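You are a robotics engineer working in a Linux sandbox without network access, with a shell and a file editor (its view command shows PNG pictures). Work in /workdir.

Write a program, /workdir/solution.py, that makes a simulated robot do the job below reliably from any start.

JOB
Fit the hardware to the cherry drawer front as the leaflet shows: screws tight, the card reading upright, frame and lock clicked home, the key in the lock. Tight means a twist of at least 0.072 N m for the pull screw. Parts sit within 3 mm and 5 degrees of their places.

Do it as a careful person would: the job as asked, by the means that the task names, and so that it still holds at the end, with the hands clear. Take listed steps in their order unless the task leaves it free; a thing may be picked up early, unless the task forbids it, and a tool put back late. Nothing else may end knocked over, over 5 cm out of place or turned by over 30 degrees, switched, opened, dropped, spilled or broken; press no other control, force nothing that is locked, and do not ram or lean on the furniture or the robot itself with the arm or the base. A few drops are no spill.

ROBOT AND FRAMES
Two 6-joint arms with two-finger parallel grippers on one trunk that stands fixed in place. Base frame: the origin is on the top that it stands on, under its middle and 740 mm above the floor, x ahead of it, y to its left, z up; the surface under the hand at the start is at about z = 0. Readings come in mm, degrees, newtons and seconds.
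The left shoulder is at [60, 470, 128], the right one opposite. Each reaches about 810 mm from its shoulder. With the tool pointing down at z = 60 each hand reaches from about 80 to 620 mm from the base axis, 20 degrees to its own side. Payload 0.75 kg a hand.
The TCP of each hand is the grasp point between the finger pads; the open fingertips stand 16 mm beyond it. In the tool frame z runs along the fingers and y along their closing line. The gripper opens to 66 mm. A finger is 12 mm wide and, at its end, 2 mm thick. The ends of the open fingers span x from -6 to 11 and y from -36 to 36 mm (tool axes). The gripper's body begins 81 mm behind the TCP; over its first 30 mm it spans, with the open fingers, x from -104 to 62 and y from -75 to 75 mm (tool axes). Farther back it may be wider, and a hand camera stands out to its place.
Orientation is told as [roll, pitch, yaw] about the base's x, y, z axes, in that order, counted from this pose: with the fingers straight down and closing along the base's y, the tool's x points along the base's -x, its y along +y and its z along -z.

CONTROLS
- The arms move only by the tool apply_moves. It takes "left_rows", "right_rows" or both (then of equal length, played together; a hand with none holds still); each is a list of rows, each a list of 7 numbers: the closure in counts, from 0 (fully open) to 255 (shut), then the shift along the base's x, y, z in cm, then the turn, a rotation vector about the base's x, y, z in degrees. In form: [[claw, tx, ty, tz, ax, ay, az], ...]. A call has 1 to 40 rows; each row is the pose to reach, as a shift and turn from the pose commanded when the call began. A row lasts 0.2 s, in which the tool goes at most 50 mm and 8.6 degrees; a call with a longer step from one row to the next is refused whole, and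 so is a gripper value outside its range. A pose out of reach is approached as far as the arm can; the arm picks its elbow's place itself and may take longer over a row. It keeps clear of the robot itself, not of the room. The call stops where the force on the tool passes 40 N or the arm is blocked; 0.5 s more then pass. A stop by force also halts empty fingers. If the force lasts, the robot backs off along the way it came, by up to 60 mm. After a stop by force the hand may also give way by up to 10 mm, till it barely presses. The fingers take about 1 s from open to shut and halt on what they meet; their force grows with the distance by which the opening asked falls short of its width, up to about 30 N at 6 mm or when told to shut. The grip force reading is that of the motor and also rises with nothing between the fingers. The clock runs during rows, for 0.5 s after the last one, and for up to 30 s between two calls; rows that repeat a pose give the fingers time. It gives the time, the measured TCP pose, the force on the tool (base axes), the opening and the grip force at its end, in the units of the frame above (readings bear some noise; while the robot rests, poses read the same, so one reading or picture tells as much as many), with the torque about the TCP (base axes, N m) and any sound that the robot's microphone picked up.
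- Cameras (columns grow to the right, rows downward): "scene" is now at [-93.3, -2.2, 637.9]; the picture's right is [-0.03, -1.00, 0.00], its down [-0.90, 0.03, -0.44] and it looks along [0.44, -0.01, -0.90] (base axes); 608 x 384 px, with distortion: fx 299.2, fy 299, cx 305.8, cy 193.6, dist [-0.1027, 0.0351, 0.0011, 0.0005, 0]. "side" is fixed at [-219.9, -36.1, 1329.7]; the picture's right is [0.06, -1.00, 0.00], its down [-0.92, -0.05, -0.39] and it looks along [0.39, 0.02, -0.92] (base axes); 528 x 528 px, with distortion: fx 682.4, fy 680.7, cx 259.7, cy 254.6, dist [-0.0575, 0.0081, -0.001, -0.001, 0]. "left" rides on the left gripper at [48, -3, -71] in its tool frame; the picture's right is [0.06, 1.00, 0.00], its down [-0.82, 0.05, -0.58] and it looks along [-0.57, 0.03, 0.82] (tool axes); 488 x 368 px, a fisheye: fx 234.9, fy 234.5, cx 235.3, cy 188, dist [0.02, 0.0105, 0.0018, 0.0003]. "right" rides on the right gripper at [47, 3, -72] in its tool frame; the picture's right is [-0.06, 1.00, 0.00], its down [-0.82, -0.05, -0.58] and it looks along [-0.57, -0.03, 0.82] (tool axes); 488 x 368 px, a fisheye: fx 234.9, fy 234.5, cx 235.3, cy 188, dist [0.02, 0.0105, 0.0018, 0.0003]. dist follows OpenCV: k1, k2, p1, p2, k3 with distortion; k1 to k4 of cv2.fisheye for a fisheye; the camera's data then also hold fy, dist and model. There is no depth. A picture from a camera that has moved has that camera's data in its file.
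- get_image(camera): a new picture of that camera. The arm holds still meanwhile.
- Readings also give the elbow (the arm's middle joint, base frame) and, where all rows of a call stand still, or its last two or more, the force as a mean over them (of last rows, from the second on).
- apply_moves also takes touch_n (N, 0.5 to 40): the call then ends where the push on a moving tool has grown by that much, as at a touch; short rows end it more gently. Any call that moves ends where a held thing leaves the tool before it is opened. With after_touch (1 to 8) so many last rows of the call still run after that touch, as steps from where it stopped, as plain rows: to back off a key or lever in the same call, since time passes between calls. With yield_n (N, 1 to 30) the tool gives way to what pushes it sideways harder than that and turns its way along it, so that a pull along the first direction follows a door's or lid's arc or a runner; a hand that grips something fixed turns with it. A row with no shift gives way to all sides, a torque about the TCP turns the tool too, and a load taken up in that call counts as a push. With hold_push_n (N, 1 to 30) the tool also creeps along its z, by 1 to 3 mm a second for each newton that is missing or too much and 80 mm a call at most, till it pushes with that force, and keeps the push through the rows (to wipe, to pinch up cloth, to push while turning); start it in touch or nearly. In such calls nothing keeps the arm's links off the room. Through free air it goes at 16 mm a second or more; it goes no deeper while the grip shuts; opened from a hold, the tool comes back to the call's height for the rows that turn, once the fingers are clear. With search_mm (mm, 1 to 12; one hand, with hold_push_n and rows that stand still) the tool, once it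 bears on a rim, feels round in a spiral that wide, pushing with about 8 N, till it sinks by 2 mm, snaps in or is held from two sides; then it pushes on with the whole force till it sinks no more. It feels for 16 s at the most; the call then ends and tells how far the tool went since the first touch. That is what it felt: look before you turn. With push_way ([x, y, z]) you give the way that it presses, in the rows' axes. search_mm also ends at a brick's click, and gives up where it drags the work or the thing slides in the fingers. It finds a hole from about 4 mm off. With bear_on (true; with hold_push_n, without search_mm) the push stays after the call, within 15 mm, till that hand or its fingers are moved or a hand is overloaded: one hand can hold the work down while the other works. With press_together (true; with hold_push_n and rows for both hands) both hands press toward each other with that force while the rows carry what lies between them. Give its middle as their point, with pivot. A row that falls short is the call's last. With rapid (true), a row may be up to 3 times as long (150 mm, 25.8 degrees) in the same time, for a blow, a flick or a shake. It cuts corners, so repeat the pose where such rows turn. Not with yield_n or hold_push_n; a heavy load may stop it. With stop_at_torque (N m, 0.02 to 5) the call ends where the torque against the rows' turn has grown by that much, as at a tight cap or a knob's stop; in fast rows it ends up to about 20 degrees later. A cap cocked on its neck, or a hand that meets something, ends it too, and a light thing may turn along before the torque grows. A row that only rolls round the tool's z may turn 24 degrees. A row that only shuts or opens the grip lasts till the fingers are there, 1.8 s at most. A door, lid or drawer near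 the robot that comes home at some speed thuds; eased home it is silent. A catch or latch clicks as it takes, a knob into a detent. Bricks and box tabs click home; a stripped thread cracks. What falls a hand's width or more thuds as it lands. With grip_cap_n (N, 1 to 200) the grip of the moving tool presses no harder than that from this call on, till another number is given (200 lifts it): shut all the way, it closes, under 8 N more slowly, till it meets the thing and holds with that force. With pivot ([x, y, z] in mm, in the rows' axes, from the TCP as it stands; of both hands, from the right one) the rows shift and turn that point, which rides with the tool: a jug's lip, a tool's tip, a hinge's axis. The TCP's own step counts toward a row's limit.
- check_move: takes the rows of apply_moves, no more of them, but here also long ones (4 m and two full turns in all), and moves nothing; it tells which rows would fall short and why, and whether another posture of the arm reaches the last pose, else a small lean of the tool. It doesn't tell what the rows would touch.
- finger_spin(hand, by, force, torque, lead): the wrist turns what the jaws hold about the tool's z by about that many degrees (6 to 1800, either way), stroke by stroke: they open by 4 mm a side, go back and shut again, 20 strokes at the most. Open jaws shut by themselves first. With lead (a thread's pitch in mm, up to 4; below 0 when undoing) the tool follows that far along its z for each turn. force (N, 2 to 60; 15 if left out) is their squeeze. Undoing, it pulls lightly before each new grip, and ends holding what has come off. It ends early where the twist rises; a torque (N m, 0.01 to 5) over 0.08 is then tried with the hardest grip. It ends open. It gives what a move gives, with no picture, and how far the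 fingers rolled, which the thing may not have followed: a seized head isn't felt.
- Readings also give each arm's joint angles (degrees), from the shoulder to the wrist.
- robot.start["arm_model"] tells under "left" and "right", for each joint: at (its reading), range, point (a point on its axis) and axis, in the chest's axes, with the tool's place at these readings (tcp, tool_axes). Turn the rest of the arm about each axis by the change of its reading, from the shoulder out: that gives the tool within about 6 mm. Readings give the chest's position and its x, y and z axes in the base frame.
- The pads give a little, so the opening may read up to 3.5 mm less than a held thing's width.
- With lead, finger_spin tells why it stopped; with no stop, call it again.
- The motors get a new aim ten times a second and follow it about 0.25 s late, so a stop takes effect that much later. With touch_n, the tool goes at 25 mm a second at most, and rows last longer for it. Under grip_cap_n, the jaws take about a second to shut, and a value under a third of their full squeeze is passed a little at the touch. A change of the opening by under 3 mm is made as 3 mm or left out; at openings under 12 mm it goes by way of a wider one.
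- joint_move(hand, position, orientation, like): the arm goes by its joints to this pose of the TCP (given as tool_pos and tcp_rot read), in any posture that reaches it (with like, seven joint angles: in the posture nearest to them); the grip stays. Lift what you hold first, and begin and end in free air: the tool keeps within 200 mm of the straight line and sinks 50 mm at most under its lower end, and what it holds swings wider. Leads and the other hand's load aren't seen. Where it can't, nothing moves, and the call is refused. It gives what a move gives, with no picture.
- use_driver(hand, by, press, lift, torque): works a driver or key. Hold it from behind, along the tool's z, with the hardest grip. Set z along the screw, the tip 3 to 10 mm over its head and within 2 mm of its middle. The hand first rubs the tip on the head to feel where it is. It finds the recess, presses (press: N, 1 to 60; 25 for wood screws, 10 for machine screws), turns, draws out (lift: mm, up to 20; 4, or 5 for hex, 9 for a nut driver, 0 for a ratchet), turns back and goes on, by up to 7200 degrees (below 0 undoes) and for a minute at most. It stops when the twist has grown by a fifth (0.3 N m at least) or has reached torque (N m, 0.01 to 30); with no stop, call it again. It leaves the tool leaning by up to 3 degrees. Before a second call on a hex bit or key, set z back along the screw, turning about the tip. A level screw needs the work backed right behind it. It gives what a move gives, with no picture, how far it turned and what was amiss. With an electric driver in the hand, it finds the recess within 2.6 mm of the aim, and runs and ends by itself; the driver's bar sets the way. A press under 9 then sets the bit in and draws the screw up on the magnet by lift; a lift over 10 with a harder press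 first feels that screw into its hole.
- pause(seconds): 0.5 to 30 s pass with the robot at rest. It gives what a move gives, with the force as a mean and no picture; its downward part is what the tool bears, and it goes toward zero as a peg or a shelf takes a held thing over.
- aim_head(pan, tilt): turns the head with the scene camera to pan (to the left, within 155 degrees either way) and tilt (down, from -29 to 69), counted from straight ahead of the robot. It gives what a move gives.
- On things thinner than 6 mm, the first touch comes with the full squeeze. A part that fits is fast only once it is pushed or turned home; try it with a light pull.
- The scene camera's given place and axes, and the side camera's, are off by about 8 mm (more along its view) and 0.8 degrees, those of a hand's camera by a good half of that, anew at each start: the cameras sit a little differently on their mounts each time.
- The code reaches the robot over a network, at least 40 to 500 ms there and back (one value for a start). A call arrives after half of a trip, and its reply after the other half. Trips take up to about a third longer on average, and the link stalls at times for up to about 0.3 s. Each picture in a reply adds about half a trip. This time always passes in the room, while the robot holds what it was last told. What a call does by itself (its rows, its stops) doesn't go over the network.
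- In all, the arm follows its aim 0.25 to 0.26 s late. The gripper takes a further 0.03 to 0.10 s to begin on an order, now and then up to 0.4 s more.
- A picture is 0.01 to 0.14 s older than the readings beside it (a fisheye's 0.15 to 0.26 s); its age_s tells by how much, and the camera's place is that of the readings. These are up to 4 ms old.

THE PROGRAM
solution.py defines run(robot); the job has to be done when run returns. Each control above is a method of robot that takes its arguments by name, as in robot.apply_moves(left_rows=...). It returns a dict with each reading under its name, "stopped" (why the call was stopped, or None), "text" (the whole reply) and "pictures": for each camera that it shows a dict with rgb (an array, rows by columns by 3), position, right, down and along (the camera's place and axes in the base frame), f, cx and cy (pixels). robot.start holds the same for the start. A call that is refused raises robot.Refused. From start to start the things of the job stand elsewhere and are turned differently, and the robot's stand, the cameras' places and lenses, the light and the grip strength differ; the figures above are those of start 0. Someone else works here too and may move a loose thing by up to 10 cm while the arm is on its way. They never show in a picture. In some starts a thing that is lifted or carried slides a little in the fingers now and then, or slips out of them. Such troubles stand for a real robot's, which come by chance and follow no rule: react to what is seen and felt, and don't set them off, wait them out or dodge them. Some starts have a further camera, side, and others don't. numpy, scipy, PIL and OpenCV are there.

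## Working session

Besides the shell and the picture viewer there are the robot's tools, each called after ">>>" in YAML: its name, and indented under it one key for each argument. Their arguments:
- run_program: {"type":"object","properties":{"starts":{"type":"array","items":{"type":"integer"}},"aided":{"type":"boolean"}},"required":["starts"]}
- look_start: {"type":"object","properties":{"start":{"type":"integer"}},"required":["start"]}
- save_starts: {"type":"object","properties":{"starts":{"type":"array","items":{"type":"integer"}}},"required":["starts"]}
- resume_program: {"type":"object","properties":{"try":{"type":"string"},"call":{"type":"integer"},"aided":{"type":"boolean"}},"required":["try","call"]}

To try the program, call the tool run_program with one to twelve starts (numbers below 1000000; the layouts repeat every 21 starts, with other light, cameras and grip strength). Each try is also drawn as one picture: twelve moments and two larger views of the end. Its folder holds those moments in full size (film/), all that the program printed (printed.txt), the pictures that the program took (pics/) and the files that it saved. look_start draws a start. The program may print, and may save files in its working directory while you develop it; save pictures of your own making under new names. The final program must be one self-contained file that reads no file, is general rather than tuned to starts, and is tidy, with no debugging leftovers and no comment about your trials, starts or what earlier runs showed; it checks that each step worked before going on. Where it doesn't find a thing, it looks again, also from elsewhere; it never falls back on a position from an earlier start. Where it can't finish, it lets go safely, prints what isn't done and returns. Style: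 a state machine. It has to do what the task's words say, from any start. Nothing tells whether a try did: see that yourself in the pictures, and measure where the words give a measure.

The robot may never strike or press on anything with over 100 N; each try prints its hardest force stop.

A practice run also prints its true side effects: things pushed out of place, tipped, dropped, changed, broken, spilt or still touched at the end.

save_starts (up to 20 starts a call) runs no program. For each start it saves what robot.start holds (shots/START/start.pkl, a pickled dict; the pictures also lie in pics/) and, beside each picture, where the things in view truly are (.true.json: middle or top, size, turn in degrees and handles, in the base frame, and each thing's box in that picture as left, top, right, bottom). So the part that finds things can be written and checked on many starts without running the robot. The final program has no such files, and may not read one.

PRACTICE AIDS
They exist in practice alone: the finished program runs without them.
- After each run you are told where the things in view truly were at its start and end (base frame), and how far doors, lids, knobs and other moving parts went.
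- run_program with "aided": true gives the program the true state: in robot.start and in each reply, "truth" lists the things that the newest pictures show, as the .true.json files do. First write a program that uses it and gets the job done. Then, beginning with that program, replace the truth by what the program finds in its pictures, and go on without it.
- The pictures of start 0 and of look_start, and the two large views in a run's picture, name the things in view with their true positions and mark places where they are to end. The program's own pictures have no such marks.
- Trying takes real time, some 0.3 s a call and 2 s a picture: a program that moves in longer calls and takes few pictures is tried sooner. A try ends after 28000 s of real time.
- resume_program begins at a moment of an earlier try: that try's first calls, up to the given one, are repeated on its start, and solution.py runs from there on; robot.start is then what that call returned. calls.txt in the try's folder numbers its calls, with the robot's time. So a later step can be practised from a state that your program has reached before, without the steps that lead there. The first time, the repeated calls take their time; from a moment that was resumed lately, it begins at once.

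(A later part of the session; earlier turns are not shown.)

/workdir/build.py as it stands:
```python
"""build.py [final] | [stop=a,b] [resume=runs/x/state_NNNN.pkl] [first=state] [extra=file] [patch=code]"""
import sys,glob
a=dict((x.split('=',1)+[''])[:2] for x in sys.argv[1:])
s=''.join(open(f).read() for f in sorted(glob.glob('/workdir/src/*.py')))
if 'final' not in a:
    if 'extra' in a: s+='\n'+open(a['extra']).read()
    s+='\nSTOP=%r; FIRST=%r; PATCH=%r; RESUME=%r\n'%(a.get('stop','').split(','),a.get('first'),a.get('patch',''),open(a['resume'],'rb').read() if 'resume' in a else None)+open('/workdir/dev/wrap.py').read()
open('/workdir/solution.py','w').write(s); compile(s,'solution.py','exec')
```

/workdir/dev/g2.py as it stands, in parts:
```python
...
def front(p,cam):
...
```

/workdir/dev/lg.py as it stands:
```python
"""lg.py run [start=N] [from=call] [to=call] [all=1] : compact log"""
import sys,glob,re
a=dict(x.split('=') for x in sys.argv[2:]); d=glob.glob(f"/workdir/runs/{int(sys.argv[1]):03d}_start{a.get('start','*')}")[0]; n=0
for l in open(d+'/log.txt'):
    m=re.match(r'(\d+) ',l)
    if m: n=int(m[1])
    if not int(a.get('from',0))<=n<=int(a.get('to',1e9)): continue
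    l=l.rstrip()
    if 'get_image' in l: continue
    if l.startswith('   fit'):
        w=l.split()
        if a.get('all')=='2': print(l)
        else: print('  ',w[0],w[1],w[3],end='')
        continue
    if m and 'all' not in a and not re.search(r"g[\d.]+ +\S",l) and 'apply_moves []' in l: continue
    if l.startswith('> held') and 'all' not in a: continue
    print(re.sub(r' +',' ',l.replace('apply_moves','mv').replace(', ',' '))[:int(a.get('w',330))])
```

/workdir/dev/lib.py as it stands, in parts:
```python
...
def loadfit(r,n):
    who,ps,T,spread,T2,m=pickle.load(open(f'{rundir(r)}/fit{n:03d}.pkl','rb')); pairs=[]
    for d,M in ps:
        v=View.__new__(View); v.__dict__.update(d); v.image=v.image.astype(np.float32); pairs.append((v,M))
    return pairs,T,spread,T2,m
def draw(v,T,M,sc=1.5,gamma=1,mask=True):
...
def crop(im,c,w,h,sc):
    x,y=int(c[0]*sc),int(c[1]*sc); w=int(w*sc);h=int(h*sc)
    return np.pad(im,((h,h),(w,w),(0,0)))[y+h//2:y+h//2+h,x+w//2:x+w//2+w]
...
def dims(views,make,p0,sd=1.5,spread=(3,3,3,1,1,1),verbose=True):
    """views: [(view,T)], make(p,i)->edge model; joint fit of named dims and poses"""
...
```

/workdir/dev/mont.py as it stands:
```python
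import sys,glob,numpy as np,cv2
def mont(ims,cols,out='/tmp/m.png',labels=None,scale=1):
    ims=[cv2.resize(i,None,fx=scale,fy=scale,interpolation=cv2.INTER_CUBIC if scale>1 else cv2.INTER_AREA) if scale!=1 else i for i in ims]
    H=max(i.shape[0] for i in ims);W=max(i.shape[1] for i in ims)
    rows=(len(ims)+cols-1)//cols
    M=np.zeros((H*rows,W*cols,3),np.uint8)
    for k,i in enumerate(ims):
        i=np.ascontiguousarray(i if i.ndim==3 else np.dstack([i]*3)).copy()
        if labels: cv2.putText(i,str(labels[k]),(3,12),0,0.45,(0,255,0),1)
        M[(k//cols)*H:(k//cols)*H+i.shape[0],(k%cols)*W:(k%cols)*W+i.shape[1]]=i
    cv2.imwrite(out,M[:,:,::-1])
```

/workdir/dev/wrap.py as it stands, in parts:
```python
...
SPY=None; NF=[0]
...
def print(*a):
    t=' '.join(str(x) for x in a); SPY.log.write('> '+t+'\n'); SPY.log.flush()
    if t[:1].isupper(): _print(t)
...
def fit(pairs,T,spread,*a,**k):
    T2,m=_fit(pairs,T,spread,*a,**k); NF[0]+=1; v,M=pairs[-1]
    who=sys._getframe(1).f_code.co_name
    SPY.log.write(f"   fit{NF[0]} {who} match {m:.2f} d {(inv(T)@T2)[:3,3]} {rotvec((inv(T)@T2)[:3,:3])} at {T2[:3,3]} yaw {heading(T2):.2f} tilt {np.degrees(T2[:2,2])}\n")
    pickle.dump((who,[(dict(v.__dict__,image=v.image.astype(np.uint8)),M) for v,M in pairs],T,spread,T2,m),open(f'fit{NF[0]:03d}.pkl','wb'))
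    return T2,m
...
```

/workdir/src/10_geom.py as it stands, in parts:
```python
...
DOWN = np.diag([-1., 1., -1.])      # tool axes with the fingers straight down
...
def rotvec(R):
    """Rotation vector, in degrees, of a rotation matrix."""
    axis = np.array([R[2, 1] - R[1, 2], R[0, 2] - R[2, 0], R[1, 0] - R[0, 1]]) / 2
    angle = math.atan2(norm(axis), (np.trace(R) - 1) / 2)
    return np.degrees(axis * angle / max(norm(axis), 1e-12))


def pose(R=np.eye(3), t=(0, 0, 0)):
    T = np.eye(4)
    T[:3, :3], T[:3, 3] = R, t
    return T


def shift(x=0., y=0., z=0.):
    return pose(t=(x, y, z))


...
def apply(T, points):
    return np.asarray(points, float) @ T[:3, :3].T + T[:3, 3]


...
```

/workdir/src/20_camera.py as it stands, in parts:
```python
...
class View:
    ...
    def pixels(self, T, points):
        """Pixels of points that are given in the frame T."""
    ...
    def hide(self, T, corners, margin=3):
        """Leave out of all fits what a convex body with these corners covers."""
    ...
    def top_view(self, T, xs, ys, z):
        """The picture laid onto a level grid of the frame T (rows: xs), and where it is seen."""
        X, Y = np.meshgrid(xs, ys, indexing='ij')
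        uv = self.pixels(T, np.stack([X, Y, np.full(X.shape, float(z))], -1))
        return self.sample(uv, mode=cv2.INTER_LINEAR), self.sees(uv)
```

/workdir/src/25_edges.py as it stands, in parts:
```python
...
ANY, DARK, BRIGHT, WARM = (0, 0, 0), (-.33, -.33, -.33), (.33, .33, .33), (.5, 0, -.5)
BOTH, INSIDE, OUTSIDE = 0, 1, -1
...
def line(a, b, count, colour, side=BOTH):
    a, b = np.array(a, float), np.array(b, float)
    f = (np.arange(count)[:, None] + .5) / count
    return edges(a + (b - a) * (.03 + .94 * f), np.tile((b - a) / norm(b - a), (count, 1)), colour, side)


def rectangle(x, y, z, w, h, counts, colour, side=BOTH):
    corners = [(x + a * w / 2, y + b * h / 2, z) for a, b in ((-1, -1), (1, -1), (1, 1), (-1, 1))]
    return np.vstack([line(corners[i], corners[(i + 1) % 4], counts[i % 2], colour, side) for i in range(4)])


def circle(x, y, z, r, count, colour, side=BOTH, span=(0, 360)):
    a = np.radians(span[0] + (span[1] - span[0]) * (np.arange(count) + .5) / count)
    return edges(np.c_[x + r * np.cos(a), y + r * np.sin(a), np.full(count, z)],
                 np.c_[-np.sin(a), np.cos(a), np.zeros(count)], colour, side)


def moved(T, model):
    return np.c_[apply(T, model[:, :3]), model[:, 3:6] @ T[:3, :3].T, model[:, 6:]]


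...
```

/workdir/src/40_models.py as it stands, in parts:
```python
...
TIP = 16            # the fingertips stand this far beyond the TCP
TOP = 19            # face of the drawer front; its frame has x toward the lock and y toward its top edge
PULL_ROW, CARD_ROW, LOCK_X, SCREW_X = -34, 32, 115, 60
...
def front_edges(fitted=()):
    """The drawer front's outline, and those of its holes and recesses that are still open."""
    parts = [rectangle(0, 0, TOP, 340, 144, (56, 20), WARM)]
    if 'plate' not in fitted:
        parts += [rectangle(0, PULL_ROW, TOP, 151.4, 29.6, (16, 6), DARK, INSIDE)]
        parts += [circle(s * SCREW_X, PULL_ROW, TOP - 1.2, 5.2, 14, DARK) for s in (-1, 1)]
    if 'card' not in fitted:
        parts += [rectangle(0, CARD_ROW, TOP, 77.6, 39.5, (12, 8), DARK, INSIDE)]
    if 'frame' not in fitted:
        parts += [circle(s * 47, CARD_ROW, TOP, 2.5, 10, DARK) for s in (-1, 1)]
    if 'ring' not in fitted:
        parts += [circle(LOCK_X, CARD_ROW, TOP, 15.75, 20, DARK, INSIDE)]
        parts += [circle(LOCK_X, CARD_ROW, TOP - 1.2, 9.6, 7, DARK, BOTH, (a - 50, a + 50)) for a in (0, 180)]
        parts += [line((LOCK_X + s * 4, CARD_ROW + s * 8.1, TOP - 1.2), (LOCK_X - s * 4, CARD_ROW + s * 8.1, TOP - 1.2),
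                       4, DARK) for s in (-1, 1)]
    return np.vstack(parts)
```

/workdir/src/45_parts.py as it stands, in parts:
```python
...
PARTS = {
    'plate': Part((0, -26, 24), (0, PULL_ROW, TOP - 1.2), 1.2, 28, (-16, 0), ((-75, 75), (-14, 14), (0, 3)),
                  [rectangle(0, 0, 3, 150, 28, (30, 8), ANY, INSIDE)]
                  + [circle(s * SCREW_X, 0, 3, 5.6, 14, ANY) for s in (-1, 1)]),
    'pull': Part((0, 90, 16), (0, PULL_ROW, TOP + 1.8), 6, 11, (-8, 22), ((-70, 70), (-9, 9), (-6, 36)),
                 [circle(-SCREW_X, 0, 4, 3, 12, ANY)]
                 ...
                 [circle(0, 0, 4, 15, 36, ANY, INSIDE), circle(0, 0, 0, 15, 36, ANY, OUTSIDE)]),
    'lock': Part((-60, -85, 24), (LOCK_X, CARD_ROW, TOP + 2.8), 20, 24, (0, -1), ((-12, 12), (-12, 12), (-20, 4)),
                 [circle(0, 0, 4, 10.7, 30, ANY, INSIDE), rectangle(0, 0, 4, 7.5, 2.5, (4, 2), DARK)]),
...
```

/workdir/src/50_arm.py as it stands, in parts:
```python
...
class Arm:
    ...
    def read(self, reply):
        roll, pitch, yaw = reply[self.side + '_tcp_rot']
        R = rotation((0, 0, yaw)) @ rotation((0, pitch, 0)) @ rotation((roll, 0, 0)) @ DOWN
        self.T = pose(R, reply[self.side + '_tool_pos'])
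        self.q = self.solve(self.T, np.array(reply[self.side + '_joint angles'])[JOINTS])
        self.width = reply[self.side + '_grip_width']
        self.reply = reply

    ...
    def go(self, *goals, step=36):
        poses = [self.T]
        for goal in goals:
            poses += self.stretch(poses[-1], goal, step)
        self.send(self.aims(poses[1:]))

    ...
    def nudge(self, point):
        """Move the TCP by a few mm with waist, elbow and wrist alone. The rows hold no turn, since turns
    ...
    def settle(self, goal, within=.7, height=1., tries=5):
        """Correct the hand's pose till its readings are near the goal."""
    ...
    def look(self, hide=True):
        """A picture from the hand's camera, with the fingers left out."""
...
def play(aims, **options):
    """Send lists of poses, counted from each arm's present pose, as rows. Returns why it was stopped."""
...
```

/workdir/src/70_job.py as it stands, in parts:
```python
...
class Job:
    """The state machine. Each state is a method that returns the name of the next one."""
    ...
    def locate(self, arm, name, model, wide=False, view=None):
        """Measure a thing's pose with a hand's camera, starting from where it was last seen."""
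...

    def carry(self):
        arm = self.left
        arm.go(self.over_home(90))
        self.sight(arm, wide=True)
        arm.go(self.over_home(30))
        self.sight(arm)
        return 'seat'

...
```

View /tmp/m.png

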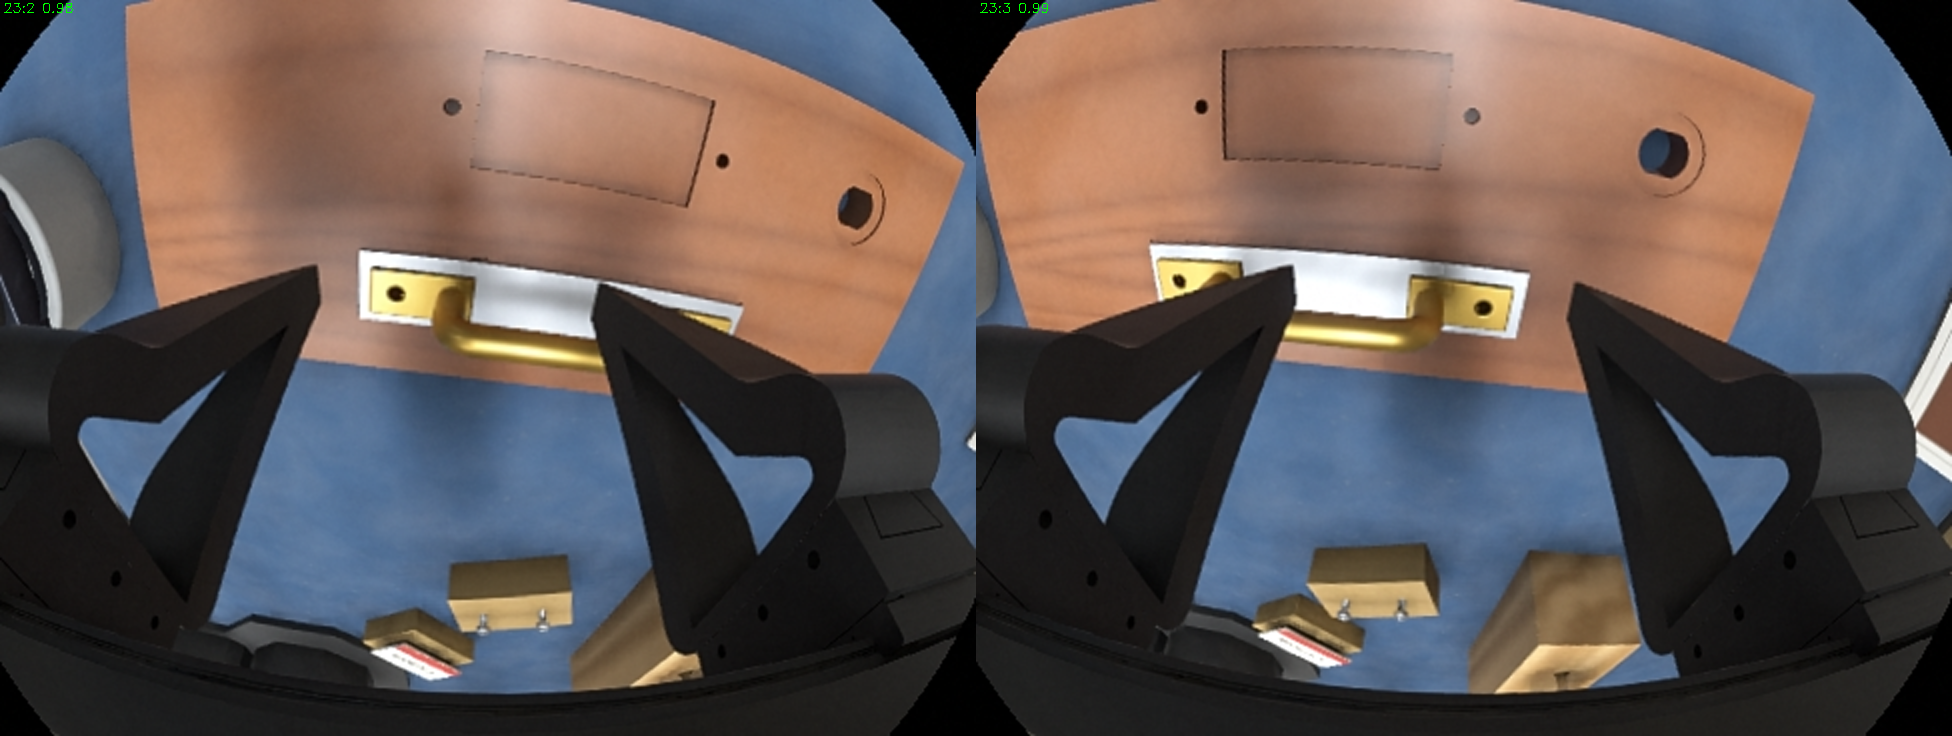

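```bash
cd /workdir && python3 - <<'E'
import sys; sys.path.insert(0,'/workdir/dev')
from lib import *
V=[]
for r,n in((23,1),(23,2),(23,3),(21,14),(14,3),(14,4)):
    pairs,T,sp,T2,m=loadfit(r,n); V.append((pairs[-1][0],T2))
def make(p,i):
    P=[rectangle(0,0,19,p['W'],p['H'],(56,20),WARM,INSIDE)]
    if i<4: P+=[moved(shift(p['px'],p['py'],p['pz']),rectangle(0,0,0,p['pw'],p['ph'],(30,8),(-.5,0,.8),INSIDE))]
    else: P+=[circle(s*60,-34,p['cbz'],p['cbr'],14,DARK) for s in(-1,1)]+[rectangle(0,-34,p['rz'],p['rw'],p['rh'],(16,6),DARK,INSIDE)]
    if i<3: P+=[circle(s*60+p['qx'],p['qy'],p['qz'],3,12,DARK) for s in(-1,1)]
    P+=[rectangle(0,32,p['cz'],p['cw'],p['ch'],(12,8),DARK,INSIDE)]+[circle(s*p['fx'],32,p['fz'],p['fr'],10,DARK) for s in(-1,1)]
    P+=[circle(115,32,p['gz'],p['gr'],20,DARK,INSIDE)]+[circle(115,32,p['lz'],p['lr'],7,DARK,BOTH,(a-50,a+50)) for a in(0,180)]+[line((115+s*4,32+s*p['lf'],p['lz']),(115-s*4,32+s*p['lf'],p['lz']),4,DARK) for s in(-1,1)]
    return np.vstack(P)
p,Ts=dims(V,make,dict(W=340,H=144,px=0,py=-34,pz=22,pw=150,ph=28,qx=0,qy=-34,qz=26,cbz=18,cbr=5.2,rz=19,rw=151.4,rh=29.6,cz=19,cw=77.6,ch=39.5,fx=47,fz=19,fr=2.5,gz=19,gr=15.75,lz=18,lr=9.6,lf=8.1))
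v=V[2][0]; T=Ts[2]
ims=[crop(draw(v,T,None,7,mask=False),v.pixels(T,q),90,70,7) for q in((115,32,19),(-39,32,19),(75,-34,19))]
mont(ims,3)
E
```

```text
{'W': '340.50±0.23', 'H': '144.25±0.10', 'px': '0.25±0.08', 'py': '-34.10±0.68', 'pz': '21.92±0.31', 'pw': '149.70±0.27', 'ph': '28.05±1.34', 'qx': '0.07±0.09', 'qy': '-34.32±0.12', 'qz': '25.88±0.25', 'cbz': '17.43±0.26', 'cbr': '5.23±0.06', 'rz': '18.99±0.50', 'rw': '151.94±0.81', 'rh': '30.36±0.28', 'cz': '18.54±0.16', 'cw': '78.20±0.16', 'ch': '40.10±0.08', 'fx': '47.04±0.06', 'fz': '18.95±0.16', 'fr': '2.53±0.03', 'gz': '18.85±0.22', 'gr': '15.96±0.11', 'lz': '17.64±0.14', 'lr': '9.59±0.04', 'lf': '8.13±0.05'} med 0.07
```

View /tmp/m.png

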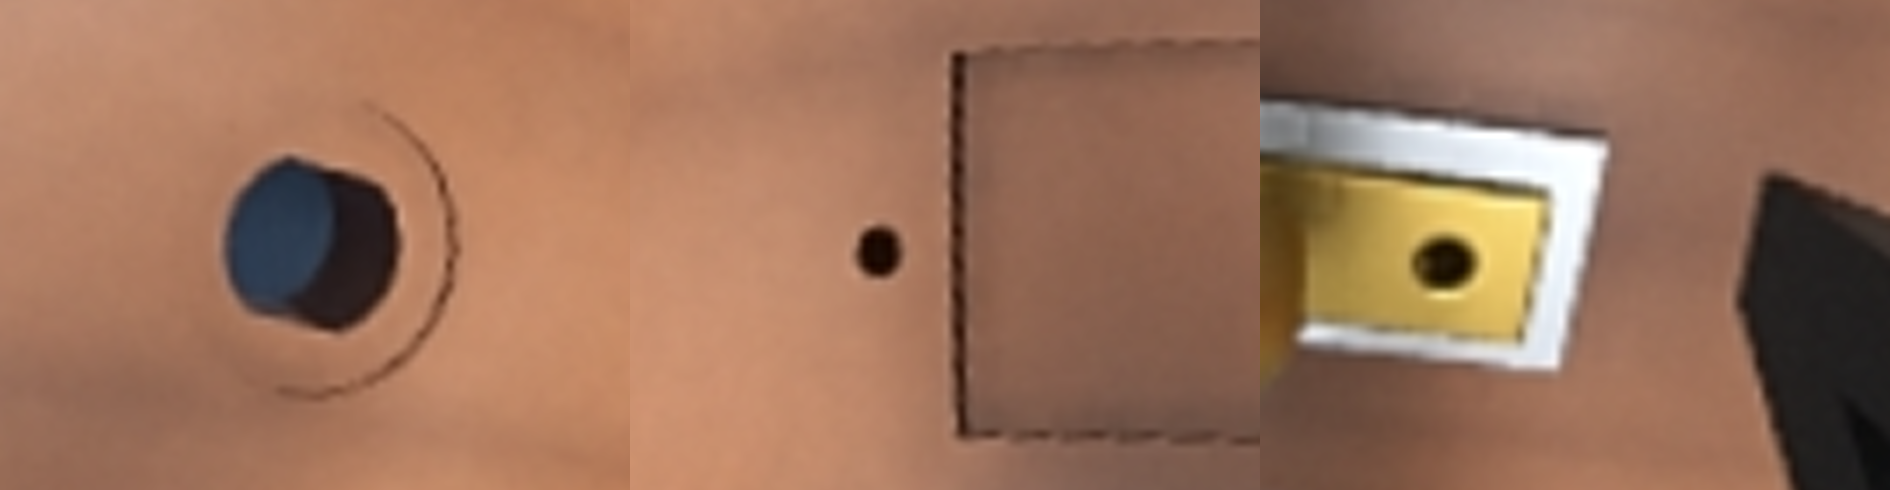

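```bash
cd /workdir && python3 - <<'E'
import sys; sys.path.insert(0,'/workdir/dev')
from lib import *
F=[]
for r,n in((23,1),(23,2),(23,3),(21,14),(14,3),(14,4),(14,11),(14,13),(21,10)):
    pairs,T,sp,T2,m=loadfit(r,n); F.append(((r,n),pairs[-1][0],T2))
def wall(v,T,axis,pos,sgn,rng,depth):
    C=(inv(T)@v.T)[:3,3]; d=(pos-C[axis])*sgn
    if d<15: return
    a=pos+np.arange(-4,4.01,.05)-sgn*depth/2*d/(C[2]-19); b=np.arange(*rng,.5)
    im,seen=v.top_view(T,*((a,b) if axis==0 else (b,a)),19)
    if axis: im,seen=im.transpose(1,0,2),seen.T
    ok=seen.all(0)
    if ok.sum()<10: return
    p=im[:,ok].mean((1,2)); base=np.linspace(p[:20].mean(),p[-20:].mean(),len(p)); dip=np.maximum(1-p/base-.02,0)
    if dip.max()<.05: return
    c=(dip*a).sum()/dip.sum(); k=d/(C[2]-19+depth/2)
    return '%.2f (k %.2f w %.2f)'%(c+sgn*depth/2*k,k,dip.sum()*.05/k)
for nm,axis,pos,sgn,rng,depth,c in(('plate+x',0,75.5,1,(-45,-23),1.5,0),('plate-x',0,-75.5,-1,(-45,-23),1.5,0),('plate+y',1,-19.5,1,(-50,50),1.5,0),('plate-y',1,-48.5,-1,(-50,50),1.5,0),
     ('card+x',0,38.5,1,(16,48),2.5,1),('card-x',0,-38.5,-1,(16,48),2.5,1),('card+y',1,51.5,1,(-34,34),2.5,1),('card-y',1,12.5,-1,(-34,34),2.5,1),('ring+x',0,130.5,1,(29,35.5),1.5,1)):
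    print(nm,[w for k,v,T in F if (c or k[0]==14) and (w:=wall(v,T,axis,pos,sgn,rng,depth))])
E
```

```text
plate+x ['75.41 (k 0.74 w 0.84)']
plate-x []
plate+y []
plate-y ['-48.45 (k 0.43 w 0.47)']
card+x ['38.65 (k 0.72 w 1.66)', '38.63 (k 0.47 w 1.68)', '38.71 (k 0.57 w 1.50)']
card-x ['-38.33 (k 0.50 w 1.88)', '-38.51 (k 0.68 w 1.49)']
card+y ['51.22 (k 0.28 w 2.00)', '51.61 (k 0.69 w 1.74)', '51.34 (k 0.35 w 1.23)', '50.96 (k 0.08 w 1.30)', '51.50 (k 0.47 w 1.54)', '51.58 (k 0.70 w 1.82)', '51.64 (k 0.85 w 1.80)']
card-y ['12.72 (k 0.17 w 1.52)', '12.90 (k 0.18 w 1.74)', '12.91 (k 0.12 w 1.37)']
ring+x ['130.43 (k 1.05 w 0.82)', '130.36 (k 0.55 w 0.90)', '130.26 (k 0.99 w 0.81)']
```

```bash
cd /workdir
python3 - <<'E'
p='src/40_models.py'; s=open(p).read()
s=s.replace("rectangle(0, 0, TOP, 340, 144, (56, 20), WARM)","rectangle(0, 0, TOP, 340.3, 144.2, (56, 20), WARM)")
s=s.replace("151.4, 29.6","151.9, 30.2").replace("TOP - 1.2, 5.2,","TOP - 1.4, 5.2,").replace("rectangle(0, CARD_ROW, TOP, 77.6, 39.5,","rectangle(0, CARD_ROW, TOP - .4, 78.1, 40,").replace("15.75","15.9").replace("TOP - 1.2","TOP - 1.4")
open(p,'w').write(s)
p='src/45_parts.py'; s=open(p).read()
s=s.replace("TOP - 1.2), 1.2","TOP - 1.4), 1.4").replace("TOP + 1.8","TOP + 1.6").replace("TOP + 2.8","TOP + 2.6").replace("150, 28, (30, 8)","149.7, 27.8, (30, 8)").replace("3, 5.6, 14","3, 5.5, 14")
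open(p,'w').write(s)
p='src/70_job.py'; s=open(p).read()
s=s.replace('''    def carry(self):''','''    def inspect(self, arm, name):
        """Look at a part that lies on the front. Returns its shift and turn from its place."""
        part, view = PARTS[name], arm.look()
        clear = view.hidden.copy()
        view.hide(self.places['front'] @ part.home, part.body, 6)
        home = self.locate(arm, 'front', front_edges(self.fitted), view=view) @ part.home
        view.hidden = clear
        T, match = fit([(view, part.edges)], home, (3, 3, 2, 1, 1, 2), (8, 5, 3, 2, 1.5))
        off = inv(home) @ T
        print('   lies', off[:3, 3], rotvec(off[:3, :3]))
        return np.r_[off[:3, 3], rotvec(off[:3, :3])]

    def carry(self):''')
open(p,'w').write(s)
E
cat > /tmp/x.py <<'E'
def probe(j):
    a=j.left; P=PARTS['plate']; r=j.robot
    j.inspect(a,'plate'); a.claw=255
    G=lambda z:j.places['front']@P.home@pose(DOWN,(0,0,z+TIP))
    a.go(G(12)); a.settle(G(7),1,1.5); j.inspect(a,'plate')
    play({a:[a.T]*8},hold_push_n=2); j.inspect(a,'plate')
    for R in(2,3,4):
      for k in range(4):
        T=a.T; c=lambda t:R*np.array([np.cos(t),np.sin(t)])
        play({a:[shift(*(c(t)-c(k*np.pi/2)*(k>0 or R>2)))@T for t in k*np.pi/2+np.array([.2,.4,.6,.8,1,1])*np.pi/2]},hold_push_n=2)
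        if k%2: j.inspect(a,'plate')
    a.go(shift(z=25)@a.T); j.inspect(a,'plate'); print(SPY.truth.get('pull backplate'))
    return 'done'
Job.probe=probe
E
python3 build.py resume=runs/021_start0/state_0068.pkl first=probe extra=/tmp/x.py "patch=j.fitted=[]"
```

```text
(no output)
```

>>> resume_program:
  try: "021_start0"
  call: 68
  aided: true

```text
start 0: the program ran to its end; ended at 148 s after 28 calls; force stops 0; side effects: none; picture: runs/024_start0/film.png
truly, at the start (base frame, mm): cherry drawer front middle [232.0, -15.0, 10.0], turned -83.0 degrees; pull backplate middle [387.0, 289.0, 26.0], turned -88.0 degrees; drawer pull middle [503.0, 293.0, 31.0], turned -88.0 degrees; label card middle [183.0, -358.0, 31.0], turned -52.0 degrees; lock ring middle [328.0, 288.0, 26.0], turned -88.0 degrees; drawer key middle [331.0, 228.0, 25.0], turned -88.0 degrees; pull screw middle [234.0, -257.0, 32.0], turned -78.0 degrees; pull screw middle [273.0, -249.0, 32.0], turned -78.0 degrees; card frame middle [448.0, 291.0, 16.0], turned -88.0 degrees; drawer lock middle [326.0, 348.0, 16.0], turned -88.0 degrees; hardware board middle [413.0, 290.0, 14.0], turned -88.0 degrees; electric cross screwdriver middle [382.0, -285.0, 159.0], turned -99.0 degrees; way bar (green end pushed in: it drives in; red: o middle [377.0, -284.0, 108.0], slid to 5.0 (shut -5.0, open 5.0); electric cross screwdriver shaft middle [383.0, -285.0, 55.0], turned to -0.0 degrees (shut 0.0, open 360.0); screw block middle [253.0, -253.0, 15.0], turned -78.0 degrees; cross screwdriver middle [370.0, -367.0, 101.0], turned -99.0 degrees
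truly, at the end (base frame, mm): cherry drawer front middle [253.0, 3.0, 10.0], turned -5.0 degrees; pull backplate middle [250.0, -31.0, 21.0], turned -5.0 degrees; drawer pull middle [503.0, 293.0, 31.0], turned -88.0 degrees; label card middle [183.0, -358.0, 31.0], turned -52.0 degrees; lock ring middle [328.0, 288.0, 26.0], turned -88.0 degrees; drawer key middle [331.0, 228.0, 25.0], turned -88.0 degrees; pull screw middle [234.0, -257.0, 32.0], turned -78.0 degrees; pull screw middle [273.0, -249.0, 32.0], turned -78.0 degrees; card frame middle [448.0, 291.0, 16.0], turned -88.0 degrees; drawer lock middle [326.0, 348.0, 16.0], turned -88.0 degrees; screw block middle [253.0, -253.0, 15.0], turned -78.0 degrees; cross screwdriver middle [370.0, -367.0, 101.0], turned -99.0 degrees; electric cross screwdriver middle [382.0, -285.0, 159.0], turned -99.0 degrees; electric cross screwdriver shaft middle [383.0, -285.0, 55.0], turned to -0.0 degrees (shut 0.0, open 360.0); way bar (green end pushed in: it drives in; red: o middle [377.0, -284.0, 108.0], slid to 5.0 (shut -5.0, open 5.0); card rest middle [183.0, -358.0, 15.0], turned -52.0 degrees
truly, parts that move: way bar (green end pushed in: it drives in; red: o slides from -5 (shut) to 5 (open) mm: 5 at the start, 5 to 5 on the way, 5 at the end; electric cross screwdriver shaft turns from 0 (shut) to 360 (open) degrees: -0 at the start, -0 to -0 on the way, -0 at the end
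```

```bash
cd /workdir && python3 dev/lg.py 24 w=220
```

```text
69 117.1 pause [('seconds' 0.5)]
70 118.2 pause [('seconds' 0.5)]
=== probe after call 70 t=118.2
   fit1 locate 1.00   fit2 inspect 1.00> lies [-0.28 0.04 0.28] [-0.36 -0.7 0.03]
   fit3 locate 1.00   fit4 inspect 1.00> lies [-0.27 -0.06 0.29] [ 0. -0.42 -0.03]
75 123.5 mv [('hold_push_n' 2)] l [254.5 -32.5 39.5] [-0.6 -1.1 -2.9] F[5.5 -16.1 9.6] w0.0 g22.1
   fit5 locate 1.00   fit6 inspect 0.95> lies [-0.31 0.03 0.3 ] [ 0.01 -0.44 0.05]
77 125.4 mv [('hold_push_n' 2)] l [254.5 -32.5 39.5] [-1.0 -1.2 -3.0] F[6.1 -19.1 6.7] w0.0 g21.7
78 127.2 mv [('hold_push_n' 2)] l [254.5 -32.5 39.6] [-1.0 -1.3 -2.9] F[4.1 -7.8 8.7] w0.0 g22.4
   fit7 locate 1.00   fit8 inspect 0.98> lies [-0.25 0.03 0.26] [ 0. -0.45 0.09]
80 129.1 mv [('hold_push_n' 2)] l [254.7 -33.2 39.9] [-1.2 -1.3 -2.9] F[-6.5 17.6 7.3] w0.0 g21.9
81 130.9 mv [('hold_push_n' 2)] l [254.9 -34.2 39.7] [-1.3 -1.3 -3.0] F[-1.7 -1.6 10.5] w0.0 g22.1
   fit9 locate 1.00   fit10 inspect 1.00> lies [ 0.26 -1.31 0.48] [-0.13 -0.38 0.11]
83 132.8 mv [('hold_push_n' 2)] l [255.0 -34.0 39.7] [-1.5 -1.4 -3.0] F[7.7 -20.6 7.8] w0.0 g22.4
84 134.6 mv [('hold_push_n' 2)] l [254.9 -33.5 39.9] [-1.5 -1.5 -2.7] F[1.7 0.0 4.4] w0.0 g22.3
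   fit11 locate 1.00   fit12 inspect 0.98> lies [ 0.13 -0.81 0.49] [-0.05 -0.37 0.21]
86 136.5 mv [('hold_push_n' 2)] l [255.4 -36.0 39.7] [-1.7 -1.6 -2.8] F[-7.7 20.4 8.6] w0.0 g22.1
87 138.3 mv [('hold_push_n' 2)] l [255.5 -36.1 39.6] [-1.7 -1.6 -2.9] F[0.3 -3.7 10.4] w0.0 g22.2
   fit13 locate 1.00   fit14 inspect 1.00> lies [ 0.28 -1.5 0.5 ] [-0.06 -0.39 0.21]
89 140.2 mv [('hold_push_n' 2)] l [255.0 -33.0 39.6] [-1.7 -1.5 -2.9] F[8.1 -23.9 8.2] w0.0 g22.3
90 142.0 mv [('hold_push_n' 2)] l [253.8 -32.4 39.8] [-1.5 -1.6 -2.6] F[-1.2 9.2 2.8] w0.0 g22.6
   fit15 locate 1.00   fit16 inspect 0.98> lies [ 0.24 -0.05 0.21] [-0.02 -0.46 -0.06]
92 144.0 mv [('hold_push_n' 2)] l [254.7 -36.8 39.9] [-1.6 -1.7 -2.8] F[-7.3 21.3 6.9] w0.0 g22.2
93 145.8 mv [('hold_push_n' 2)] l [254.8 -36.8 39.8] [-1.8 -1.5 -3.0] F[2.3 -12.3 12.4] w0.0 g21.9
   fit17 locate 1.00   fit18 inspect 1.00> lies [ 0.2 -0.48 0.31] [ 0.01 -0.46 0.11]
   fit19 locate 1.00   fit20 inspect 1.00> lies [ 0.17 -0.13 0.28] [-0.02 -0.51 -0.03]
> {'name': 'pull backplate' 'centre': [250.0 -31.0 21.0] 'size': [150.0 28.0 3.0] 'yaw': -5.0 'tilt': 0 'foot_top_z': [19.0 22.0]}
real 58 s
```

```bash
cd /workdir && cat > /tmp/x.py <<'E'
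def probe(j):
    a=j.left; a.claw=255
    G=lambda x,y,z:j.places['front']@pose(DOWN,(x,y,19+z+TIP))
    a.go(G(0,0,90)); j.locate(a,'front',front_edges(),wide=True)
    for x,y in((0,-8),(0,-34),(0,-58),(-40,-34),(40,-34),(0,32),(0,2),(115,44),(115,58)):
        a.go(G(x,y,10)); j.locate(a,'front',front_edges()); a.settle(G(x,y,3),.7,1.5)
        play({a:[a.T]*8},hold_push_n=2); F=j.locate(a,'front',front_edges())
        print(x,y,'tip',apply(inv(F)@a.T,(0,0,16)),'read',a.T[2,3].round(2)); a.go(shift(z=12)@a.T)
    return 'done'
Job.probe=probe
E
python3 build.py resume=runs/014_start0/state_0025.pkl first=probe extra=/tmp/x.py "patch=j.fitted=[]"
```

```text
(no output)
```

>>> resume_program:
  try: "014_start0"
  call: 25

```text
start 0: the program ran to its end; ended at 160 s after 78 calls; force stops 0; side effects: none; picture: runs/025_start0/film.png
truly, at the start (base frame, mm): cherry drawer front middle [232.0, -15.0, 10.0], turned -83.0 degrees; pull backplate middle [387.0, 289.0, 26.0], turned -88.0 degrees; drawer pull middle [503.0, 293.0, 31.0], turned -88.0 degrees; label card middle [183.0, -358.0, 31.0], turned -52.0 degrees; lock ring middle [328.0, 288.0, 26.0], turned -88.0 degrees; drawer key middle [331.0, 228.0, 25.0], turned -88.0 degrees; pull screw middle [234.0, -257.0, 32.0], turned -78.0 degrees; pull screw middle [273.0, -249.0, 32.0], turned -78.0 degrees; card frame middle [448.0, 291.0, 16.0], turned -88.0 degrees; drawer lock middle [326.0, 348.0, 16.0], turned -88.0 degrees; hardware board middle [413.0, 290.0, 14.0], turned -88.0 degrees; electric cross screwdriver middle [382.0, -285.0, 159.0], turned -99.0 degrees; way bar (green end pushed in: it drives in; red: o middle [377.0, -284.0, 108.0], slid to 5.0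 (shut -5.0, open 5.0); electric cross screwdriver shaft middle [383.0, -285.0, 55.0], turned to -0.0 degrees (shut 0.0, open 360.0); screw block middle [253.0, -253.0, 15.0], turned -78.0 degrees; cross screwdriver middle [370.0, -367.0, 101.0], turned -99.0 degrees
truly, at the end (base frame, mm): cherry drawer front middle [253.0, 14.0, 10.0], turned -2.0 degrees; pull backplate middle [387.0, 289.0, 26.0], turned -88.0 degrees; drawer pull middle [503.0, 293.0, 31.0], turned -88.0 degrees; label card middle [183.0, -358.0, 31.0], turned -52.0 degrees; lock ring middle [328.0, 288.0, 26.0], turned -88.0 degrees; drawer key middle [331.0, 228.0, 25.0], turned -88.0 degrees; pull screw middle [234.0, -257.0, 32.0], turned -78.0 degrees; pull screw middle [273.0, -249.0, 32.0], turned -78.0 degrees; card frame middle [448.0, 291.0, 16.0], turned -88.0 degrees; drawer lock middle [326.0, 348.0, 16.0], turned -88.0 degrees; hardware board middle [413.0, 290.0, 14.0], turned -88.0 degrees; cross screwdriver middle [370.0, -367.0, 101.0], turned -99.0 degrees; electric cross screwdriver middle [382.0, -285.0, 159.0], turned -99.0 degrees; way bar (green end pushed in: it drives in; red: o middle [377.0, -284.0, 108.0], slid to 5.0 (shut -5.0, open 5.0); drawer front leaflet middle [682.0, 98.0, 133.0], turned -86.0 degrees; card rest middle [183.0, -358.0, 15.0], turned -52.0 degrees
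truly, parts that move: way bar (green end pushed in: it drives in; red: o slides from -5 (shut) to 5 (open) mm: 5 at the start, 5 to 5 on the way, 5 at the end; electric cross screwdriver shaft turns from 0 (shut) to 360 (open) degrees: -0 at the start, -0 to -0 on the way, -0 at the end
```

```bash
cd /workdir && grep "^>" runs/025_start0/log.txt
```

```text
> 0 -8 tip [  0.86 -10.67  18.89] read 36.6
> 0 -34 tip [  0.54 -35.86  17.53] read 35.35
> 0 -58 tip [  0.23 -59.46  19.23] read 36.7
> -40 -34 tip [-38.26 -38.04  20.26] read 38.08
> 40 -34 tip [ 41.11 -35.9   17.48] read 35.24
> 0 32 tip [ 1.61 29.31 21.92] read 38.28
> 0 2 tip [ 0.98 -0.19 19.27] read 36.64
> 115 44 tip [115.57  42.5   17.55] read 34.47
> 115 58 tip [116.83  56.09  19.12] read 36.01
```

```bash
cd /workdir && cat > /tmp/x.py <<'E'
def probe(j):
    a=j.left; P=PARTS['plate']; r=j.robot
    a.claw=255
    G=lambda z:j.places['front']@P.home@pose(DOWN,(0,0,z+TIP))
    a.go(G(14)); a.settle(G(6),1,1.5)
    play({a:[a.T]*12},hold_push_n=2); off=j.inspect(a,'plate')
    for ax,to in((1,.7),(0,2.),(1,-.8),(1,.8),(0,-2),(1,-.8),(1,0),(0,1)):
        print('to',ax,to); s=np.sign(to-off[ax]); d=j.places['front'][:3,ax]*s
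        for k in range(7):
            T=a.T; L=(3 if ax==0 else 1)*(2 if k==0 else 1)
            play({a:[shift(*d*L*f)@T for f in(.33,.67,1,1)]},hold_push_n=2); off=j.inspect(a,'plate')
            if (off[ax]-to)*s>0: break
        t=SPY.truth.get('pull backplate'); print(t['centre'],t['tilt'],t['foot_top_z'],a.T[2,3].round(1))
    return 'done'
Job.probe=probe
E
python3 build.py resume=runs/021_start0/state_0068.pkl first=probe extra=/tmp/x.py "patch=j.fitted=[]"
```

```text
(no output)
```

>>> resume_program:
  try: "021_start0"
  call: 68
  aided: true

```text
start 0: the program ran to its end; ended at 185 s after 82 calls; force stops 0; side effects: hw plate is still touched; picture: runs/026_start0/film.png
truly, at the start (base frame, mm): cherry drawer front middle [232.0, -15.0, 10.0], turned -83.0 degrees; pull backplate middle [387.0, 289.0, 26.0], turned -88.0 degrees; drawer pull middle [503.0, 293.0, 31.0], turned -88.0 degrees; label card middle [183.0, -358.0, 31.0], turned -52.0 degrees; lock ring middle [328.0, 288.0, 26.0], turned -88.0 degrees; drawer key middle [331.0, 228.0, 25.0], turned -88.0 degrees; pull screw middle [234.0, -257.0, 32.0], turned -78.0 degrees; pull screw middle [273.0, -249.0, 32.0], turned -78.0 degrees; card frame middle [448.0, 291.0, 16.0], turned -88.0 degrees; drawer lock middle [326.0, 348.0, 16.0], turned -88.0 degrees; hardware board middle [413.0, 290.0, 14.0], turned -88.0 degrees; electric cross screwdriver middle [382.0, -285.0, 159.0], turned -99.0 degrees; way bar (green end pushed in: it drives in; red: o middle [377.0, -284.0, 108.0], slid to 5.0 (shut -5.0, open 5.0); electric cross screwdriver shaft middle [383.0, -285.0, 55.0], turned to -0.0 degrees (shut 0.0, open 360.0); screw block middle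 [253.0, -253.0, 15.0], turned -78.0 degrees; cross screwdriver middle [370.0, -367.0, 101.0], turned -99.0 degrees
truly, at the end (base frame, mm): cherry drawer front middle [253.0, 3.0, 10.0], turned -5.0 degrees; pull backplate middle [245.0, -23.0, 21.0], turned -4.0 degrees; drawer pull middle [503.0, 293.0, 31.0], turned -88.0 degrees; label card middle [183.0, -358.0, 31.0], turned -52.0 degrees; lock ring middle [328.0, 288.0, 26.0], turned -88.0 degrees; drawer key middle [331.0, 228.0, 25.0], turned -88.0 degrees; pull screw middle [234.0, -257.0, 32.0], turned -78.0 degrees; pull screw middle [273.0, -249.0, 32.0], turned -78.0 degrees; card frame middle [448.0, 291.0, 16.0], turned -88.0 degrees; drawer lock middle [326.0, 348.0, 16.0], turned -88.0 degrees; cross screwdriver middle [370.0, -367.0, 101.0], turned -99.0 degrees; screw block middle [253.0, -253.0, 15.0], turned -78.0 degrees; electric cross screwdriver middle [382.0, -285.0, 159.0], turned -99.0 degrees; way bar (green end pushed in: it drives in; red: o middle [377.0, -284.0, 108.0], slid to 5.0 (shut -5.0, open 5.0); card rest middle [183.0, -358.0, 15.0], turned -52.0 degrees; tool block middle [376.0, -327.0, 35.0], turned -99.0 degrees
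truly, parts that move: way bar (green end pushed in: it drives in; red: o slides from -5 (shut) to 5 (open) mm: 5 at the start, 5 to 5 on the way, 5 at the end; electric cross screwdriver shaft turns from 0 (shut) to 360 (open) degrees: -0 at the start, -0 to -0 on the way, -0 at the end
```

```bash
cd /workdir && grep "^>" runs/026_start0/log.txt | sed 's/ \+/ /g; s/> lies//' | paste -sd' ' | sed 's/> to/\nto/g'
```

```text
 [-0.01 -0.46 0.5 ] [-0.08 -0.36 0.14] 
to 1 0.7  [ 0.01 -0.44 0.52] [-0.07 -0.43 0.18]  [ 0.01 -0.46 0.54] [-0.07 -0.47 0.15]  [ 0.01 -0.34 0.47] [-0.05 -0.36 0.2 ]  [-0.17 0.02 0.31] [-0.01 -0.57 0.05]  [-0.41 0.53 0.64] [-0.07 -0.38 0.01]  [-0.44 0.43 0.55] [-0.08 -0.33 -0.12]  [-0.36 0.47 0.52] [-0.09 -0.35 -0.04] > [250.0, -30.0, 21.0] 0 [19.0, 22.0] 39.6 
to 0 2.0  [0.16 0.91 0.6 ] [ 0.01 -0.39 -0.12]  [0.33 0.79 0.45] [ 0. -0.47 -0.11]  [3.9 0.36 0.44] [ 0.1 -0.37 -0.02] > [254.0, -31.0, 21.0] 0 [19.0, 22.0] 39.7 
to 1 -0.8  [-1.78 -1.36 0.17] [-0.04 0.26 0.05] > [256.0, -33.0, 21.0] 0 [19.0, 22.0] 39.7 
to 1 0.8  [ 5.67 -1.53 0.47] [ 0.17 -0.5 -0.03]  [ 5.71 -1.46 0.44] [ 0.15 -0.52 -0. ]  [ 5.74 -1.34 0.42] [ 0.17 -0.53 0. ]  [ 5.73 -0.02 0.48] [ 0.1 -0.42 0.08]  [0.75 0.44 0.39] [ 0. -0.11 0.2 ]  [0.67 0.55 0.4 ] [-0.01 -0.08 0.18]  [5.65 0.47 0.53] [ 0.02 -0.36 0.06] > [256.0, -31.0, 21.0] 0 [19.0, 22.0] 39.7 
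to 0 -2  [0.36 2.07 0.57] [ 0.02 -0.36 0.86]  [ 0.4 -0.27 0.32] [-0.05 0.08 -0.03]  [ 0.86 -0.4 -0.22] [ 0.03 -0.07 0.09]  [-1.42 -0.26 0.31] [-0.03 0.06 -0.07]  [-1.12 -0.45 -0.56] [ 0.09 -0.17 0.05]  [-0.23 -0.36 0.02] [ 0. -0.01 0.03]  [0.77 0.2 1.72] [-0.19 0.44 -0.21] > [245.0, -24.0, 21.0] 0 [19.0, 22.0] 39.7 
to 1 -0.8  [ 2.58 -0.83 -1.87] [-0.1 0.55 -0.13] > [244.0, -25.0, 21.0] 0 [19.0, 22.0] 39.7 
to 1 0  [ 2.62 -0.9 -1.96] [-0.09 0.53 -0.17]  [ 2.6 -0.87 -1.93] [-0.09 0.53 -0.14]  [ 2.3 -0.88 -1.96] [-0.05 0.39 -0.09]  [ 1.24 -0.74 -1.59] [-0.01 0.24 -0.02]  [ 0.65 -0.5 -1.05] [0.01 0.12 0.04]  [-0.4 -0.27 0.28] [-0.03 0.05 -0.13]  [-0.53 -0.43 -0.21] [-0.05 0.18 -0.19] > [242.0, -23.0, 21.0] 0 [19.0, 22.0] 39.8 
to 0 1  [-1.05 -0.26 -0.1 ] [ 0.03 -0.03 0.04]  [-0.2 -0.26 0.06] [-0. 0. -0.04]  [ 1.36 -0.24 0.44] [-0.06 0.09 -0.22] > [245.0, -23.0, 21.0] 0 [19.0, 22.0] 39.7
```

```bash
cd /workdir && python3 - <<'E'
import sys; sys.path.insert(0,'/workdir/dev')
from lib import *
F=[]
for n in range(1,20):
    pairs,T,sp,T2,m=loadfit(25,n); F.append((n,pairs[-1][0],T2))
def wall(v,T,axis,pos,sgn,rng,depth):
    C=(inv(T)@v.T)[:3,3]; d=(pos-C[axis])*sgn
    if d<12: return
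    a=pos+np.arange(-4,4.01,.05)-sgn*depth/2*d/(C[2]-19); b=np.arange(*rng,.5)
    im,seen=v.top_view(T,*((a,b) if axis==0 else (b,a)),19)
    if axis: im,seen=im.transpose(1,0,2),seen.T
    ok=seen.all(0)
    if ok.sum()<10: return
    p=im[:,ok].mean((1,2)); base=np.linspace(p[:20].mean(),p[-20:].mean(),len(p)); dip=np.maximum(1-p/base-.02,0)
    if dip.max()<.05: return
    c=(dip*a).sum()/dip.sum(); k=d/(C[2]-19+depth/2)
    return '%.2f(k%.1f)'%(c+sgn*depth/2*k,k)
for nm,axis,pos,sgn,rng,depth in(('plate+x',0,75.5,1,(-45,-23),1.5),('plate-x',0,-75.5,-1,(-45,-23),1.5),('plate+y',1,-19.5,1,(-70,70),1.5),('plate-y',1,-48.5,-1,(-70,70),1.5)):
    print(nm,[w for k,v,T in F if (w:=wall(v,T,axis,pos,sgn,rng,depth))])
mont([draw(F[i][1],F[i][2],None,2,mask=False)[:480,200:800] for i in(2,4,6)],3)
E
```

```text
plate+x ['75.72(k1.1)', '75.60(k1.2)', '75.59(k1.6)', '75.62(k1.6)']
plate-x ['-75.40(k0.2)']
plate+y ['-19.63(k0.1)', '-19.50(k0.2)', '-19.41(k0.4)', '-19.42(k0.4)', '-20.02(k0.2)', '-20.01(k0.2)', '-19.96(k0.1)', '-19.66(k0.1)']
plate-y ['-48.57(k0.2)', '-48.37(k0.4)', '-48.35(k0.4)', '-47.86(k0.2)', '-47.74(k0.1)', '-47.48(k0.1)', '-47.30(k0.1)', '-47.87(k0.1)', '-47.79(k0.2)', '-48.44(k0.7)', '-48.50(k0.8)', '-48.41(k0.5)', '-48.35(k0.5)', '-48.46(k0.9)', '-48.47(k0.9)', '-48.49(k1.0)', '-48.47(k1.1)']
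```

View /tmp/m.png

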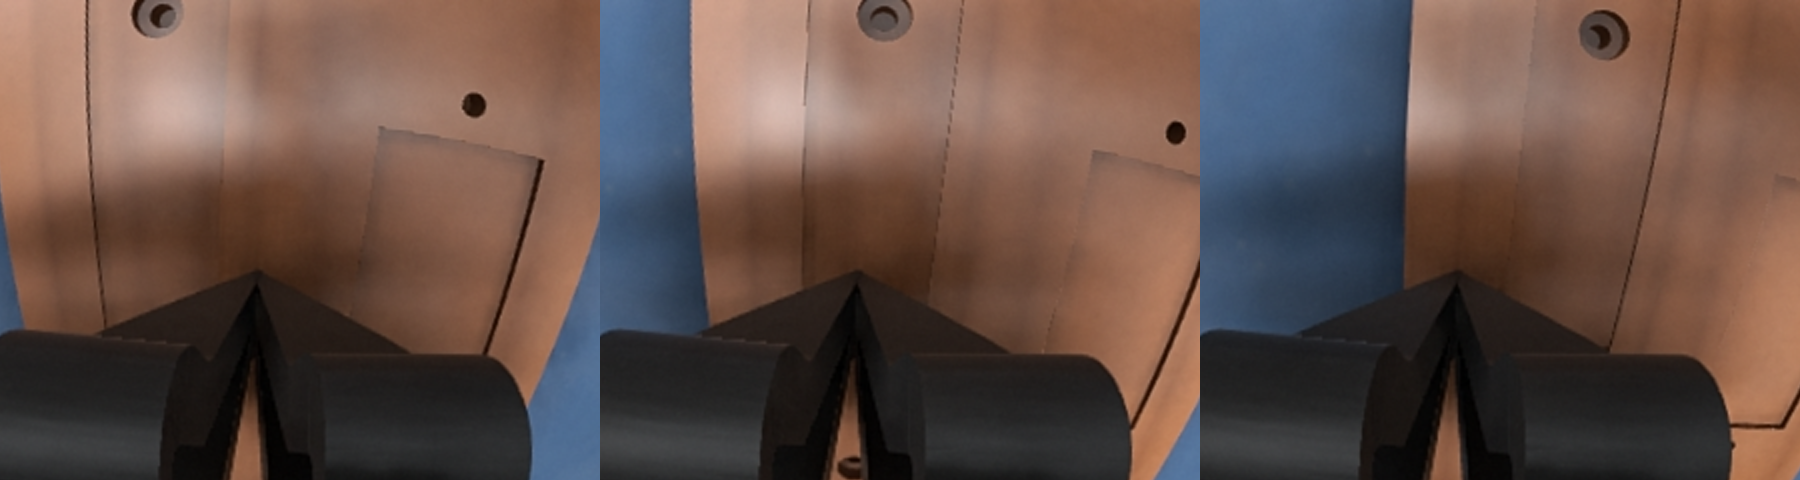

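```bash
cd /workdir && cat > /tmp/x.py <<'E'
def probe(j):
    a=j.left; a.claw=255
    G=lambda x,y,z:j.places['front']@pose(DOWN,(x,y,19+z+TIP))
    a.go(G(0,0,90)); j.locate(a,'front',front_edges(),wide=True)
    for x,y in((-69,-34),(-60,-43),(-48,-34),(-38,-34),(-15,-45.5),(0,-22.5),(48,-34),(60,-25),(69,-34),(0,32),(30,40)):
        a.go(G(x,y,20)); j.locate(a,'front',front_edges()); a.go(G(x,y,8)); a.settle(G(x,y,3),.5,1.5)
        a.nudge(G(x,y,-2)[:3,3]); a.nudge(G(x,y,-5)[:3,3]); F=j.locate(a,'front',front_edges())
        print(x,y,'tip',apply(inv(F)@a.T,(0,0,16)),'read',a.T[2,3].round(2)); a.go(shift(z=24)@a.T)
    return 'done'
Job.probe=probe
E
python3 build.py resume=runs/014_start0/state_0025.pkl first=probe extra=/tmp/x.py "patch=j.fitted=[]"
```

```text
(no output)
```

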